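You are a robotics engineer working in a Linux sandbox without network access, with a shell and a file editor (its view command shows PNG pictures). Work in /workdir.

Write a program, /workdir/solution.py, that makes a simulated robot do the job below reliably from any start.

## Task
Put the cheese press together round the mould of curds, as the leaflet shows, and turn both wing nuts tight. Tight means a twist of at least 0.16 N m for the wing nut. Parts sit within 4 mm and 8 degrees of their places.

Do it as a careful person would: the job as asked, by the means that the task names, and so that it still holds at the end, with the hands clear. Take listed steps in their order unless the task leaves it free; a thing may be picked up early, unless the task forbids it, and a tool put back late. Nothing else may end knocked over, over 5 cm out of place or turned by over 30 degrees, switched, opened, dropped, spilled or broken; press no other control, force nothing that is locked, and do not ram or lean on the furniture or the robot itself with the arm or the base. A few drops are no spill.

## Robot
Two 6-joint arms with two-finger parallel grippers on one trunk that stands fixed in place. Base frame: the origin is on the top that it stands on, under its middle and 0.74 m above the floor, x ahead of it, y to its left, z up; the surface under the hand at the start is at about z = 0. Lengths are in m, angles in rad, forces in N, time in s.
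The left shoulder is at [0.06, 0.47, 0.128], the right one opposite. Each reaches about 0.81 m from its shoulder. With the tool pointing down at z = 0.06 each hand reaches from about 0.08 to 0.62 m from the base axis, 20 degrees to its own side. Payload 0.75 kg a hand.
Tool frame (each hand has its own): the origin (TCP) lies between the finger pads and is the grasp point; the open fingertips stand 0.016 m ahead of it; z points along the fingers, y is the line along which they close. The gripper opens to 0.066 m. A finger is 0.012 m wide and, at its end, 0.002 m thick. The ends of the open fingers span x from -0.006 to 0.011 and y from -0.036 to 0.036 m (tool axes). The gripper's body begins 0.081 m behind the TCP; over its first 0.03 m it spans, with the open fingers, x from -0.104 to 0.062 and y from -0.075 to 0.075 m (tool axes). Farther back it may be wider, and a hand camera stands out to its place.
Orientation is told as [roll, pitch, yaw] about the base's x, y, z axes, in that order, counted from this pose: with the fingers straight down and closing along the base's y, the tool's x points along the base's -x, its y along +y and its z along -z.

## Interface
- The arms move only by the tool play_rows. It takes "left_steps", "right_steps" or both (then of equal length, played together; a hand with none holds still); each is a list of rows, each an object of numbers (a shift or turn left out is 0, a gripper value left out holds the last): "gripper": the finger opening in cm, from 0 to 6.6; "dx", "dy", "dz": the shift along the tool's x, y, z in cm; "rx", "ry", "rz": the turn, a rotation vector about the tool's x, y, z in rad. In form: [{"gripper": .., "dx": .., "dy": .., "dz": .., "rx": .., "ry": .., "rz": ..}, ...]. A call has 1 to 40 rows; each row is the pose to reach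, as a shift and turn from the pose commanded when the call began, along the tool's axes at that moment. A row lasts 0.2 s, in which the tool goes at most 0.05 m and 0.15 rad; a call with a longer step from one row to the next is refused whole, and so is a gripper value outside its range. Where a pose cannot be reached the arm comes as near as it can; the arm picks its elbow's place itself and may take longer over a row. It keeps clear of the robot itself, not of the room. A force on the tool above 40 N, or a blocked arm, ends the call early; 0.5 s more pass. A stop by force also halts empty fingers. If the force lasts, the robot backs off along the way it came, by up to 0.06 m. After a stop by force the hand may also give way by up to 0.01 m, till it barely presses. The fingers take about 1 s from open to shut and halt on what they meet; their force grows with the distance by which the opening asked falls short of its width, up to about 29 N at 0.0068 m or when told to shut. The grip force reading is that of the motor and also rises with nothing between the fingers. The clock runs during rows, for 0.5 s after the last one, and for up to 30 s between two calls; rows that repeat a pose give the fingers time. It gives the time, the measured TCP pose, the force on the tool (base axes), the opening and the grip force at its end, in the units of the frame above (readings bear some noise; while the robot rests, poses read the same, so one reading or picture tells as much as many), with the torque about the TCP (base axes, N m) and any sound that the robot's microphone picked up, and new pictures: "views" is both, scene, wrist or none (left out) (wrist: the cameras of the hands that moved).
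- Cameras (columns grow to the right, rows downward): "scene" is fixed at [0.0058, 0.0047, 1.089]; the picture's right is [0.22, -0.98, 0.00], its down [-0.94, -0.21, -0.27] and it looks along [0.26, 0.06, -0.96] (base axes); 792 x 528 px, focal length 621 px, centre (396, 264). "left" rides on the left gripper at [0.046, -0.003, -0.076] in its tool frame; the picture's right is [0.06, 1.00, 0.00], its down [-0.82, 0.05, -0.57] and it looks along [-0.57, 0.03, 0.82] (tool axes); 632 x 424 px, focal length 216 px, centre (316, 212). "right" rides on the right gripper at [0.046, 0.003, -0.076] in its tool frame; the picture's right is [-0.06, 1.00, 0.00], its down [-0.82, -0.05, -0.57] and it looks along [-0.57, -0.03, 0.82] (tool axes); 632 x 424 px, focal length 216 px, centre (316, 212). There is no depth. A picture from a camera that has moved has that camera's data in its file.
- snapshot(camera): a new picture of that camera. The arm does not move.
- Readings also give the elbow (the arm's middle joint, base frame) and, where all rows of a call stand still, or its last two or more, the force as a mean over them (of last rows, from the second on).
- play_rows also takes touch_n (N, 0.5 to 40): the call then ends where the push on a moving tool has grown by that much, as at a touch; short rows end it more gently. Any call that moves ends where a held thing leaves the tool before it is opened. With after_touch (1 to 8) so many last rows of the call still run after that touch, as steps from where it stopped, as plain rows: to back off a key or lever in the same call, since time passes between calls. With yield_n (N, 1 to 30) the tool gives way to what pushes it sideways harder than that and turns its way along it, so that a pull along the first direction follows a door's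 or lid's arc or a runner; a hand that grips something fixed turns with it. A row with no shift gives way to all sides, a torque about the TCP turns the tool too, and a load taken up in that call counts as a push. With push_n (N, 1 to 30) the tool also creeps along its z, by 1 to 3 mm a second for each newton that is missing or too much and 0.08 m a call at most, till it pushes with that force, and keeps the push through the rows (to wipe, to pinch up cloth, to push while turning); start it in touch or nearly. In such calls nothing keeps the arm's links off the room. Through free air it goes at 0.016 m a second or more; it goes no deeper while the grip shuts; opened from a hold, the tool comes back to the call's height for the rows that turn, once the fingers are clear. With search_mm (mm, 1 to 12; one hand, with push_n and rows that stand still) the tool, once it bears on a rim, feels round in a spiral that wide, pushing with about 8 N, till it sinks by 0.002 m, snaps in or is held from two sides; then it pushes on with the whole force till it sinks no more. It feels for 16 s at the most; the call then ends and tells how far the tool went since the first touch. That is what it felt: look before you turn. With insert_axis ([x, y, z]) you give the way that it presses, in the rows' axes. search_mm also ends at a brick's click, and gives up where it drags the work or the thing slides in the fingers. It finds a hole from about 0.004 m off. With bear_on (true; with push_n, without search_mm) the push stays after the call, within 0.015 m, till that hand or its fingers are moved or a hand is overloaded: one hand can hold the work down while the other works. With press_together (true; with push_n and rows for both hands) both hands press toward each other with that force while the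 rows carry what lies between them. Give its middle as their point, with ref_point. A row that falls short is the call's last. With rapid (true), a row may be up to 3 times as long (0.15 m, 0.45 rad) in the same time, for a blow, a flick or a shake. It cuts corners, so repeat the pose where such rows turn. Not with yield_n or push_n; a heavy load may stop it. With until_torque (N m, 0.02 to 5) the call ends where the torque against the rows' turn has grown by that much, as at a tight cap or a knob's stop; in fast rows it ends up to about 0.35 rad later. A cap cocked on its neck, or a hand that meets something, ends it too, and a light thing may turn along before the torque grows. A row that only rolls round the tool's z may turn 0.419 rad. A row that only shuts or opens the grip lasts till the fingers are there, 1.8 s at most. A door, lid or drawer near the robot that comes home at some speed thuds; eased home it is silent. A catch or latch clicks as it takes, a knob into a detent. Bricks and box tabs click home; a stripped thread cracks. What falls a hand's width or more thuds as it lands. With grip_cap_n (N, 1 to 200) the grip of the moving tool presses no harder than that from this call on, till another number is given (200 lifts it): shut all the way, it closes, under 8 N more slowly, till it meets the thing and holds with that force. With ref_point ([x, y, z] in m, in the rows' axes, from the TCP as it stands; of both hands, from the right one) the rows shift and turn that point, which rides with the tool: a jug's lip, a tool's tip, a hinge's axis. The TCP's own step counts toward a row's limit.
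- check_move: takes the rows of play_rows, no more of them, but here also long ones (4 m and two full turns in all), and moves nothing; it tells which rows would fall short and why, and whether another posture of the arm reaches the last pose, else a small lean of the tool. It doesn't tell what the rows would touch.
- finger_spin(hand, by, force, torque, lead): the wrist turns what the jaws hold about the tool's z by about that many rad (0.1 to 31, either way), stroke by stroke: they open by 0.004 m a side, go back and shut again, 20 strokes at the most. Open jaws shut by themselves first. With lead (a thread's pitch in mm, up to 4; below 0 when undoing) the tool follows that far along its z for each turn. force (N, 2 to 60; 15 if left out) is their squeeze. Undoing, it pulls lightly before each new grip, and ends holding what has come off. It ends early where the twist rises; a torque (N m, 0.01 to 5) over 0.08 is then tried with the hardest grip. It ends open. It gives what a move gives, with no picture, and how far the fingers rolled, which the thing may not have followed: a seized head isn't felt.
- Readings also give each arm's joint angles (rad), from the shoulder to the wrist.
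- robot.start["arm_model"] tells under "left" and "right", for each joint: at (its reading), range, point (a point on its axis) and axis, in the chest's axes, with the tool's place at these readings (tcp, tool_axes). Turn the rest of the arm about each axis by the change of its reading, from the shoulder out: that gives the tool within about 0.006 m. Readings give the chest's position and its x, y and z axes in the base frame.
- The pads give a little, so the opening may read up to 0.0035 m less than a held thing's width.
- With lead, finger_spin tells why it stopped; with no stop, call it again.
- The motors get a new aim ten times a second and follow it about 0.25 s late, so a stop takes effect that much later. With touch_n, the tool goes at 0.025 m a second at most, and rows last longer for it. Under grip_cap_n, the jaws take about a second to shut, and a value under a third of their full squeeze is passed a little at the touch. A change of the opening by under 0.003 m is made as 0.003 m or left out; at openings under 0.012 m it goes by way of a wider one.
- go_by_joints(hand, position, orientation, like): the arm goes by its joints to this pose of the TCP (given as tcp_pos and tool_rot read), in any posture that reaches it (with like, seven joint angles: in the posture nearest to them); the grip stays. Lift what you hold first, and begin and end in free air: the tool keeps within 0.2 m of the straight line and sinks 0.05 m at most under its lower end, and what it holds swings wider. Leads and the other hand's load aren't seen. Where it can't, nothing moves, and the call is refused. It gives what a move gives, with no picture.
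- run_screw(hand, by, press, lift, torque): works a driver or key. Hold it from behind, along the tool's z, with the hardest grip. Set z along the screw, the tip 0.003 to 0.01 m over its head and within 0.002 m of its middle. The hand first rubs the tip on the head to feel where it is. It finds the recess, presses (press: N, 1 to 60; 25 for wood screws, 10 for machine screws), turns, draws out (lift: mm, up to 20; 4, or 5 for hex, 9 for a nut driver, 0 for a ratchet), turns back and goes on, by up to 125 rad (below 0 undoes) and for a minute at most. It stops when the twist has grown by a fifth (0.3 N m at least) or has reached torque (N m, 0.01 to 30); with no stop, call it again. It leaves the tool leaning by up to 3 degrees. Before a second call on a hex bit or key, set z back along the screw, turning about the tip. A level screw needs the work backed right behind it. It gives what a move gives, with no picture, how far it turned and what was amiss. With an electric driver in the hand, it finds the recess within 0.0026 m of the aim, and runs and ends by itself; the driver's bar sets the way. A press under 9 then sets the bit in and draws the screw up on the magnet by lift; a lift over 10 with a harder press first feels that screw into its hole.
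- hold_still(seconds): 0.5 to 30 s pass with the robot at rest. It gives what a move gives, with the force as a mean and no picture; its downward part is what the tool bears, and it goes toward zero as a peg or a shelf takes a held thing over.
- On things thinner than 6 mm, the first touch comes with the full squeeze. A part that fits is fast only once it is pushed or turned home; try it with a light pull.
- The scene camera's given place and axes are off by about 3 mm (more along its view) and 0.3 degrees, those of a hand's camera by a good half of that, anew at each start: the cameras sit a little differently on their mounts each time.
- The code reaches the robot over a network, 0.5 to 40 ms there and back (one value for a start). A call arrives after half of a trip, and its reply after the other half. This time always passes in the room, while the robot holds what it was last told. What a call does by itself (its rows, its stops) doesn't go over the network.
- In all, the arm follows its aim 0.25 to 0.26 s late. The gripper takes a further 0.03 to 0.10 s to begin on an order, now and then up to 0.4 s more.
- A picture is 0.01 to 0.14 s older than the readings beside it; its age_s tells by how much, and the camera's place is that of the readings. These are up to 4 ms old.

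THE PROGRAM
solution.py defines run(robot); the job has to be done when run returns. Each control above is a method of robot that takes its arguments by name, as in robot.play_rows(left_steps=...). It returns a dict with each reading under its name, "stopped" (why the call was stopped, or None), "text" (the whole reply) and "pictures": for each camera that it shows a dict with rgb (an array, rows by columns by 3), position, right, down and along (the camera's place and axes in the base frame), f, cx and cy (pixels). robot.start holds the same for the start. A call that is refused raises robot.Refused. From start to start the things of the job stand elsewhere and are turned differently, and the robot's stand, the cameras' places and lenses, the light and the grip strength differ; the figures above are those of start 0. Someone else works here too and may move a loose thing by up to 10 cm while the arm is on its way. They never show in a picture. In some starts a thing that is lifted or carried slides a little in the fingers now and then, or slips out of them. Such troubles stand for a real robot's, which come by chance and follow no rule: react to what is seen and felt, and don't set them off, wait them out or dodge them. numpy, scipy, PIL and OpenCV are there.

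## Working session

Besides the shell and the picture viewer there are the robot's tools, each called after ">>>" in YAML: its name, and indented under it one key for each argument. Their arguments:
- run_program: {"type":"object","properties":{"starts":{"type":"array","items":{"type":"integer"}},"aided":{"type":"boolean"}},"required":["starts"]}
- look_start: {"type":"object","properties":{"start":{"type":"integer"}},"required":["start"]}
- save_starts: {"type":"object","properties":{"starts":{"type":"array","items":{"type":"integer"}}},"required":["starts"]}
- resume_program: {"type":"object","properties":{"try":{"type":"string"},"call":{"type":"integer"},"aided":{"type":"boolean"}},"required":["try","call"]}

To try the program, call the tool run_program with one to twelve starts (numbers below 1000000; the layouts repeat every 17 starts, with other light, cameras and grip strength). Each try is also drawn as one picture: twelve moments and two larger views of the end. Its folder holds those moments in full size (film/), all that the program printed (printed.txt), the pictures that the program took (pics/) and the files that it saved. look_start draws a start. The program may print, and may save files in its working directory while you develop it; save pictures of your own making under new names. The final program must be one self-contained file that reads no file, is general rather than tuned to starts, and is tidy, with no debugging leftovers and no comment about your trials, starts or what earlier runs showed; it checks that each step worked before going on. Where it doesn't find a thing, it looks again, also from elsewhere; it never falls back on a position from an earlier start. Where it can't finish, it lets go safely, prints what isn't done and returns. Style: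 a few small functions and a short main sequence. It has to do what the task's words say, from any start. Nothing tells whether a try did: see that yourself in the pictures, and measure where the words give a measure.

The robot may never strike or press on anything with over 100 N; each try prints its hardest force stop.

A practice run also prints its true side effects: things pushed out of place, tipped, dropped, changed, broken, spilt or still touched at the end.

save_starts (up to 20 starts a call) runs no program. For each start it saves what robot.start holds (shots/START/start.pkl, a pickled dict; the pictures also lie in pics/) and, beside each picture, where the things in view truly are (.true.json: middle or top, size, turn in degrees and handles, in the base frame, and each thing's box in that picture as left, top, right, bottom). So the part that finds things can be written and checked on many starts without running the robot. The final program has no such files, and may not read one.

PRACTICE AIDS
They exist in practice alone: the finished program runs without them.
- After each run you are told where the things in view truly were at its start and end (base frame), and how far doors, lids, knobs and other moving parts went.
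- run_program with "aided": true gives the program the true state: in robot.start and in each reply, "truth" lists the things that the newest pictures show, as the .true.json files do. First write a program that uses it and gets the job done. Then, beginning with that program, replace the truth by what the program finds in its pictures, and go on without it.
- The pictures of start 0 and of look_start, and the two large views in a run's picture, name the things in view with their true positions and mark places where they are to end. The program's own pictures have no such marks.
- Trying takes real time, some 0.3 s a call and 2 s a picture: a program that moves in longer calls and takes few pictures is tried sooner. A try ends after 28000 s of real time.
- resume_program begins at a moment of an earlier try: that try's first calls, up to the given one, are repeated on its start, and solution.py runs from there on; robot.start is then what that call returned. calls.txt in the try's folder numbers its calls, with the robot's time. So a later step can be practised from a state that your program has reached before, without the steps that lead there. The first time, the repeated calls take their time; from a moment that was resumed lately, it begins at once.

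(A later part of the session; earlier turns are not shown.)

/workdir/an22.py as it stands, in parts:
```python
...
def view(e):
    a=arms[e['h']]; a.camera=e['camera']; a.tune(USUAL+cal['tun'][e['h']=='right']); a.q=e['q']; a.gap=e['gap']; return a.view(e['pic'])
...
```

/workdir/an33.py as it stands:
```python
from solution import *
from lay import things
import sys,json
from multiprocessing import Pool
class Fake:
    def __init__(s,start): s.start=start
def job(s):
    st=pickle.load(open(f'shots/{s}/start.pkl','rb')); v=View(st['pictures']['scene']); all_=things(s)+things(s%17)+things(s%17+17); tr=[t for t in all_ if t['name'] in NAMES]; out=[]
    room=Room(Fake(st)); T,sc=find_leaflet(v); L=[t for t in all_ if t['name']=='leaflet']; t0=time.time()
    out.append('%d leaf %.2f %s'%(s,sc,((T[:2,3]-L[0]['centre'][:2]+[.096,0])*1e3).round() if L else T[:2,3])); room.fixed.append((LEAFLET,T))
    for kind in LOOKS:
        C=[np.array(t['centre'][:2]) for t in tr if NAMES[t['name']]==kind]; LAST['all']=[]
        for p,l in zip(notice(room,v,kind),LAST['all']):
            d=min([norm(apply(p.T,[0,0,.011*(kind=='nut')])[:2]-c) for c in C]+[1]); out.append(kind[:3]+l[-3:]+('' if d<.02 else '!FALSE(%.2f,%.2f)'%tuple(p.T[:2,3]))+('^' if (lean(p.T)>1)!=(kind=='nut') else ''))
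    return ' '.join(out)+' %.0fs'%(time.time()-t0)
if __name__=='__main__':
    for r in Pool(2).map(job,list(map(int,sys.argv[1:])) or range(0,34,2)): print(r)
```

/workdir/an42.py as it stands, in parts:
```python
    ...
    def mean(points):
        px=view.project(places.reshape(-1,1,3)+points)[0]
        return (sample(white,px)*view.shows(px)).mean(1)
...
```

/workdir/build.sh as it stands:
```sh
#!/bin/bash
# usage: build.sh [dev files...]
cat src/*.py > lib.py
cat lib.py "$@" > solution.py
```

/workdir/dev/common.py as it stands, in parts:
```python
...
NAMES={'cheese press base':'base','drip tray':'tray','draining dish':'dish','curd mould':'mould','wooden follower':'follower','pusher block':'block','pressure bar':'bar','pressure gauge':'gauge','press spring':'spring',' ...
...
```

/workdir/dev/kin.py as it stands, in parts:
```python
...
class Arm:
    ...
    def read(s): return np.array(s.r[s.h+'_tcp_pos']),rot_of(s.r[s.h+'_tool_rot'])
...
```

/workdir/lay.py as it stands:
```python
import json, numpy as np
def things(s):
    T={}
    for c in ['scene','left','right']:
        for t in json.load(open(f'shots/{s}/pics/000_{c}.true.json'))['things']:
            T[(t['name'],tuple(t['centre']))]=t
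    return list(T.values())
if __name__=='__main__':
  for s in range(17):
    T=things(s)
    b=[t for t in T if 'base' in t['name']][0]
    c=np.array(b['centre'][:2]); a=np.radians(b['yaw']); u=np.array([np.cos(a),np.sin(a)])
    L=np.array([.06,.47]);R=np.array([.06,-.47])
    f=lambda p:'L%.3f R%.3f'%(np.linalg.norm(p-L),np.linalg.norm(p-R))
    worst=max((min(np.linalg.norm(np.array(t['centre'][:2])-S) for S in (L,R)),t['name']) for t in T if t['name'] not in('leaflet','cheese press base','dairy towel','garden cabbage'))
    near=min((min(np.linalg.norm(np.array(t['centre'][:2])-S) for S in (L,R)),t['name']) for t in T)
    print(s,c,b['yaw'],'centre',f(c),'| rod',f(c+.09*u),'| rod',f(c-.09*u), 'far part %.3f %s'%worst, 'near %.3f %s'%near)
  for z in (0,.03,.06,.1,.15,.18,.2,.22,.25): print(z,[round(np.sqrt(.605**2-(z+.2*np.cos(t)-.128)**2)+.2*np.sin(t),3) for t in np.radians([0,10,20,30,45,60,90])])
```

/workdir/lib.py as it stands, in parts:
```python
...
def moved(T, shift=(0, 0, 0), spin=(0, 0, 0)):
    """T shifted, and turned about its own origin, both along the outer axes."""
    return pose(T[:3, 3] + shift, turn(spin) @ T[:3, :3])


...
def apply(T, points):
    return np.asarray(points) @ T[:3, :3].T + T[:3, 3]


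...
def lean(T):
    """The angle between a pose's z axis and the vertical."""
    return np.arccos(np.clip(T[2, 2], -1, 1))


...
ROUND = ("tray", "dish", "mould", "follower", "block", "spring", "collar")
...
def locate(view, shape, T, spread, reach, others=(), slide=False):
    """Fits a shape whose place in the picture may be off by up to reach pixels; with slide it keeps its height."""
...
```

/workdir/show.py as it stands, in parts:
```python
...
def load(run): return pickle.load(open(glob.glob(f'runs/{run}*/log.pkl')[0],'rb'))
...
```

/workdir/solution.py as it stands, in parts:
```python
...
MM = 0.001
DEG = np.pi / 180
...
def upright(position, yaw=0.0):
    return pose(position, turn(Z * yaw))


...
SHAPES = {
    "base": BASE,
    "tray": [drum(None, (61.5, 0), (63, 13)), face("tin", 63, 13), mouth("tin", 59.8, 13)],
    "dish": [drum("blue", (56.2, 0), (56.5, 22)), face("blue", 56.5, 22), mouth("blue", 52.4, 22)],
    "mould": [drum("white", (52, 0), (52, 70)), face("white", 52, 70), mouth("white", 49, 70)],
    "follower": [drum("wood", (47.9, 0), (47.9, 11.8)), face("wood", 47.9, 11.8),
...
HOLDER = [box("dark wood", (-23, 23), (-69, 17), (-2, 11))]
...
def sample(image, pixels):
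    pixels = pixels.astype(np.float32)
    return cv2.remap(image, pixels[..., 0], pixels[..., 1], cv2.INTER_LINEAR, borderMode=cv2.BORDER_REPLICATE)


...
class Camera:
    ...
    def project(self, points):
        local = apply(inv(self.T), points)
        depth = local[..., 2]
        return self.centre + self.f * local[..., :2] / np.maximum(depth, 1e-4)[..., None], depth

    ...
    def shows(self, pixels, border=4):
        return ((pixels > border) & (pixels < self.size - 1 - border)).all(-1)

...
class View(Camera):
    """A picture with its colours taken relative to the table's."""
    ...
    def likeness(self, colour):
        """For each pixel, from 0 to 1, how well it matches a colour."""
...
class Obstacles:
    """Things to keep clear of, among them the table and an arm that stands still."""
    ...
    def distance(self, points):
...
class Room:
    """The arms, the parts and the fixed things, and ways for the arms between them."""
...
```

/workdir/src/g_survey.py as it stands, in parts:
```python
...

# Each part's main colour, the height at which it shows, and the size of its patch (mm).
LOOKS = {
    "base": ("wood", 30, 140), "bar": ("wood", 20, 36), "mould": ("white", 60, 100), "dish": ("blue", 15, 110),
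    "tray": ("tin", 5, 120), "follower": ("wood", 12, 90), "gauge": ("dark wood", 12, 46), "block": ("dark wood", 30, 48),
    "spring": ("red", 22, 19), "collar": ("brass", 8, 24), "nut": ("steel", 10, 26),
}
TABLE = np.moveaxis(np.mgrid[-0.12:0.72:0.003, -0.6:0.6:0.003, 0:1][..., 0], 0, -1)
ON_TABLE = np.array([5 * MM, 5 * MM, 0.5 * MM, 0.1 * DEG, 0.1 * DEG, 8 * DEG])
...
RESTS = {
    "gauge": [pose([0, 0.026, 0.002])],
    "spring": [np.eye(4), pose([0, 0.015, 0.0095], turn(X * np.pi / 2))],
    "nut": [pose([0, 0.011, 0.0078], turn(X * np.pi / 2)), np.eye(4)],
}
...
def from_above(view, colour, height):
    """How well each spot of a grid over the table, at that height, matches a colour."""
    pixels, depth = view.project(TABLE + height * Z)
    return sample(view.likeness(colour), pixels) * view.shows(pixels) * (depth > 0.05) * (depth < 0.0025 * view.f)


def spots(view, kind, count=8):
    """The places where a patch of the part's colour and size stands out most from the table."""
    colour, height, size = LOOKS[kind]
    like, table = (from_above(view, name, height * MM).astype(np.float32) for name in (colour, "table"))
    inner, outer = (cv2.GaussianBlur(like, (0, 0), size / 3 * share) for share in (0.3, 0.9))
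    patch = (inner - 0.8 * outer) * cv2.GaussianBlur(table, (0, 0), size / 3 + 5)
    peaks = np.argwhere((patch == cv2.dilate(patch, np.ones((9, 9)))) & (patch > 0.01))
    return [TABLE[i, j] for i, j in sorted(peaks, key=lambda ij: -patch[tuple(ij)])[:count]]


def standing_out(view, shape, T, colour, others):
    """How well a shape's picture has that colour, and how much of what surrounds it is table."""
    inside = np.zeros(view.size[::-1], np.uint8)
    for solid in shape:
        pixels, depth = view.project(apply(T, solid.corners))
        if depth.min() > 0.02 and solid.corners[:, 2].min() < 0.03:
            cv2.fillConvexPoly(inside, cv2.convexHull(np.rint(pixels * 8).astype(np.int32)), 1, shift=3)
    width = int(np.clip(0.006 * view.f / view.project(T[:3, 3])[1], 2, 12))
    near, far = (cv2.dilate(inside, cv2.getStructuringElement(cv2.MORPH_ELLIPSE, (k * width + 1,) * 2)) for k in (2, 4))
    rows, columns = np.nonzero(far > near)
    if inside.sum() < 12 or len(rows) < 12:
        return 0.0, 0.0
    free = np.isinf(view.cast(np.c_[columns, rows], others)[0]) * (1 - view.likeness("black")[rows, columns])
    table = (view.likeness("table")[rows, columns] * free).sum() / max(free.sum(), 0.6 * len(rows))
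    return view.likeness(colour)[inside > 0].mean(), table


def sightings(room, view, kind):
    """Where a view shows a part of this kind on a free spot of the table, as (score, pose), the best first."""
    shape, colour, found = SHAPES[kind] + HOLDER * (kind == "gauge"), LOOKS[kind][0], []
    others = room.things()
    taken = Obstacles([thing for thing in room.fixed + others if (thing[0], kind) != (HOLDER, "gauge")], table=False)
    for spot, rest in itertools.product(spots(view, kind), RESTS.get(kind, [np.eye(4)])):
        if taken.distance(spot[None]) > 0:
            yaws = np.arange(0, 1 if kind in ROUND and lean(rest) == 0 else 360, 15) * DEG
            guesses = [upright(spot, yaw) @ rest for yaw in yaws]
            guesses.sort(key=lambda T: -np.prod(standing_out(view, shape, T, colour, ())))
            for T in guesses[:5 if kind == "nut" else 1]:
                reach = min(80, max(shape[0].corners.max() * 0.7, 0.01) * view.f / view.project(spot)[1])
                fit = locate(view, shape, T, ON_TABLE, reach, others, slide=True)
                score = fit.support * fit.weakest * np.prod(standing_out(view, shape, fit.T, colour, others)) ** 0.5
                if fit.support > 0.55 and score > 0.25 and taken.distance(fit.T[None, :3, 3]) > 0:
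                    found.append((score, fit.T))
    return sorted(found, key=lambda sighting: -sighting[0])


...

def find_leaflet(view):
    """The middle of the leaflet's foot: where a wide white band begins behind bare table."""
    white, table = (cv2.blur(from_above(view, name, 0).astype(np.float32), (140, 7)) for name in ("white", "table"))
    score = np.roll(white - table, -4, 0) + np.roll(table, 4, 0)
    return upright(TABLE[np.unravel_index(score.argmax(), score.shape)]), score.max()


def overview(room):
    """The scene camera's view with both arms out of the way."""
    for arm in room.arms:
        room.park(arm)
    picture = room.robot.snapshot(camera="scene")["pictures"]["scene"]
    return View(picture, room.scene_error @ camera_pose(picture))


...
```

```bash
cd /workdir && python - <<'E'
import re
s=open('src/g_survey.py').read()
a=s.index('def find_leaflet'); b=s.index('def overview')
s=s[:a]+'''def find_leaflet(view):
    """The middle of the leaflet's foot: where a leaning sheet fits best that is white inside and not round about."""
    def whiteness(points):
        pixels = view.project(places[:, None] + np.array(points) * MM)[0]
        return (sample(view.likeness("white"), pixels) * view.shows(pixels)).mean(1)

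    places, across = TABLE[::2, ::2].reshape(-1, 3), range(-200, 201, 20)
    inside = whiteness([(z / 2, y, z) for z in (8, 20, 60, 120) for y in across])
    outside = whiteness([(-10, y, 0) for y in across] + [(z / 2, y, z) for z in range(10, 130, 12) for y in (-225, 225)])
    return upright(places[(inside - outside).argmax()])


'''+s[b:]
open('src/g_survey.py','w').write(s)
E
./build.sh dev/common.py dev/e7.py; cat > an43.py <<'E'
from solution import *
from lay import things
class Fake:
    def __init__(s,start): s.start=start
for s in (0,2,4,6,8,10):
    st=pickle.load(open(f'shots/{s}/start.pkl','rb')); v=View(st['pictures']['scene']); room=Room(Fake(st))
    taken=Obstacles(room.fixed,table=False)
    for t in things(s):
        k=NAMES.get(t['name'])
        if k in('base','gauge'):
            S=spots(v,k); d=[norm(p[:2]-t['centre'][:2]) for p in S]; i=int(np.argmin(d)); shape=SHAPES[k]+HOLDER*(k=='gauge')
            G=[upright(S[i],y*DEG)@RESTS.get(k,[np.eye(4)])[0] for y in range(0,360,15)]; sc=[np.prod(standing_out(v,shape,T,LOOKS[k][0],())) for T in G]
            print(s,k,'spot',i,'%.3f'%d[i],'free %.3f'%taken.distance(S[i][None]),'best yaw',np.argmax(sc)*15,'%.2f'%max(sc),'true',t['yaw'],[('%.2f'%a,(T[:2,3]-t['centre'][:2]).round(3)) for a,T in sightings(room,v,k)])
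E
python an43.py
```

```text
0 base spot 0 0.040 free 0.040 best yaw 90 0.37 true -2.0 []
0 gauge spot 1 0.042 free 0.040 best yaw 105 0.39 true -90.0 []
2 base spot 0 0.012 free 0.040 best yaw 75 0.42 true -89.0 []
2 gauge spot 0 0.044 free 0.040 best yaw 105 0.32 true -90.0 []
4 base spot 0 0.024 free 0.040 best yaw 60 0.35 true -89.0 []
4 gauge spot 0 0.040 free 0.040 best yaw 105 0.27 true -90.0 []
6 base spot 0 0.050 free 0.040 best yaw 75 0.37 true -3.0 []
6 gauge spot 1 0.045 free 0.040 best yaw 90 0.46 true -90.0 []
8 base spot 0 0.062 free 0.040 best yaw 90 0.31 true 171.0 []
8 gauge spot 1 0.056 free 0.040 best yaw 105 0.32 true -90.0 []
10 base spot 0 0.026 free 0.040 best yaw 15 0.34 true -4.0 []
10 gauge spot 1 0.054 free 0.040 best yaw 105 0.08 true -90.0 []
```

```bash
cd /workdir && python - <<'E'
s=open('src/g_survey.py').read()
a=s.index('# Each part\'s main colour'); b=s.index('TABLE = ')
s=s[:a]+'''# Each part's main colour and the height at which it shows (mm); the gauge is known by its holder.
LOOKS = {
    "base": ("wood", 30), "bar": ("wood", 20), "mould": ("white", 60), "dish": ("blue", 15),
    "tray": ("tin", 5), "follower": ("wood", 12), "gauge": ("dark wood", 12), "block": ("dark wood", 30),
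    "spring": ("red", 22), "collar": ("brass", 8), "nut": ("steel", 10),
}
CELL = 0.003
'''+s[b:]
s=s.replace("-0.12:0.72:0.003, -0.6:0.6:0.003","-0.12:0.72:CELL, -0.6:0.6:CELL")
a=s.index('def spots'); b=s.index('def standing_out')
s=s[:a]+'''def guesses(view, kind, shape, count=8):
    """For the spots where a part's plan stands out most from the table, its poses there, the best first."""
    colour, height = LOOKS[kind]
    like, table = (from_above(view, name, height * MM).astype(np.float32) for name in (colour, "table"))
    poses, scores = [], []
    for rest in RESTS.get(kind, [np.eye(4)]):
        for yaw in range(0, 1 if kind in ROUND and lean(rest) == 0 else 360, 12):
            poses.append(upright([0, 0, 0], yaw * DEG) @ rest)
            plan = np.zeros((101, 101), np.float32)
            for solid in shape:
                if solid.colour == colour:
                    cv2.fillConvexPoly(plan, cv2.convexHull(np.int32(apply(poses[-1], solid.corners)[:, 1::-1] / CELL + 50.5)), 1)
            rim = cv2.dilate(plan, np.ones((11, 11))) - cv2.dilate(plan, np.ones((3, 3)))
            contrast = cv2.filter2D(like, -1, plan / plan.sum() - rim / rim.sum())
            scores.append(contrast * (0.1 + cv2.filter2D(table, -1, rim / rim.sum())))
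    scores = np.dstack(scores)
    best = scores.max(2)
    peaks = np.argwhere((best == cv2.dilate(best, np.ones((13, 13)))) & (best > 0.03))
    return [[moved(poses[n], TABLE[i, j]) for n in np.argsort(-scores[i, j])]
            for i, j in sorted(peaks, key=lambda ij: -best[tuple(ij)])[:count]]


'''+s[b:]
a=s.index('    for spot, rest in itertools'); b=s.index('    return sorted(found')
s=s[:a]+'''    for poses in guesses(view, kind, shape):
        if kind == "nut":
            poses.sort(key=lambda T: -np.prod(standing_out(view, shape, T, colour, ())))
        for T in poses[:10 if kind == "nut" else 3] if taken.distance(poses[0][None, :3, 3]) > 0 else []:
            reach = 0.012 * view.f / view.project(T[:3, 3])[1]
            fit = locate(view, shape, T, ON_TABLE, reach, others, slide=True)
            score = fit.support * fit.weakest * np.prod(standing_out(view, shape, fit.T, colour, others)) ** 0.5
            if score > 0.1:
                found.append((score, fit.T))
'''+s[b:]
open('src/g_survey.py','w').write(s)
s=open('an33.py').read()
s=s.replace("T,sc=find_leaflet(v)","T=find_leaflet(v); sc=0").replace("""out.append('%d leaf %.2f %s'%(s,sc,((T[:2,3]-L[0]['centre'][:2]+[.096,0])*1e3).round() if L else T[:2,3]))""","out.append(str(s))")
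open('an33.py','w').write(s)
E
./build.sh dev/common.py dev/e7.py; time python an33.py
```

```text
0 bas.60 bar.76 mou.20 dis.51 gau.27 blo.67 spr.33 spr.19 col.65 nut.94 nut.87 20s
2 bas.63 bar.85 mou.71 dis.49 tra.20 fol.59 gau.32 blo.31 spr.29^ spr.23 col.74 col.63 nut.64 nut.33 16s
4 bas.64 bar.93 mou.69 dis.68 tra.11 fol.37 gau.12 spr.81 spr.69 col.89 col.80 nut.54 nut.31^ 19s
6 bas.57 bar.57 mou.30 dis.39 tra.32 fol.70 gau.22 blo.68 spr.41 col.68 nut.96 nut.93 18s
8 bas.16 bar.80 mou.13 dis.43 tra.13 fol.65 gau.30 blo.76 spr.78 spr.50 col.82 col.45 nut.60 nut.30^ 18s
10 bas.48 bar.79 dis.41 tra.18 blo.49 spr.64 spr.14 col.42 nut.89 nut.81 18s
12 bas.65 bar.83 mou.72 dis.68 tra.39 fol.72 gau.58 blo.60 spr.77 spr.33 col.81 col.78 nut.86 nut.20!FALSE(0.54,0.40) 17s
14 bas.49 bar.15!FALSE(0.34,0.04) mou.48 dis.38 tra.17 gau.47 spr.26 spr.15 col.83 col.27 nut.94 nut.22!FALSE(0.01,0.05) 17s
16 bas.18 bar.85 mou.10 dis.38 fol.71 gau.16 spr.79 spr.44 col.62 nut.70 nut.18!FALSE(0.30,-0.35) 16s
18 bas.16 bar.67 mou.50 dis.51 gau.11!FALSE(0.34,0.28) blo.60 spr.73 spr.28 col.84 col.70 nut.48 nut.43!FALSE(0.06,0.00)^ 21s
20 bas.30 bar.85 mou.14 dis.37 tra.18 gau.45 blo.75 spr.75 spr.36 col.87 col.87 nut.74 nut.31^ 17s
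22 bas.50 bar.89 mou.46 dis.46 tra.14 fol.47 spr.76 spr.14 col.18 nut.69 nut.22!FALSE(0.41,-0.14) 20s
24 bas.43 bar.75 mou.37 dis.17 spr.75 spr.29 col.83 col.72 nut.81 nut.29!FALSE(0.37,-0.24)^ 15s
26 bas.40 bar.67 mou.63 dis.45 tra.24 blo.15 spr.77 spr.75 col.83 col.53 nut.67 nut.24!FALSE(0.43,-0.22)^ 18s
28 bar.21 mou.27 dis.15 tra.60 fol.63 gau.63 blo.63 spr.79 spr.53 col.70 col.25 nut.88 nut.55 19s
30 bas.52 bar.55 mou.40 tra.29 gau.49 blo.62 spr.35 spr.35 col.87 col.75 nut.90 nut.40!FALSE(0.02,-0.04) 16s
32 bas.31 bar.63 mou.24 dis.41 tra.13 blo.59 spr.40 spr.35 col.83 col.63 nut.94 nut.24!FALSE(0.45,0.15)^ 19s
real	2m44.063s
user	4m23.878s
sys	0m3.493s
```

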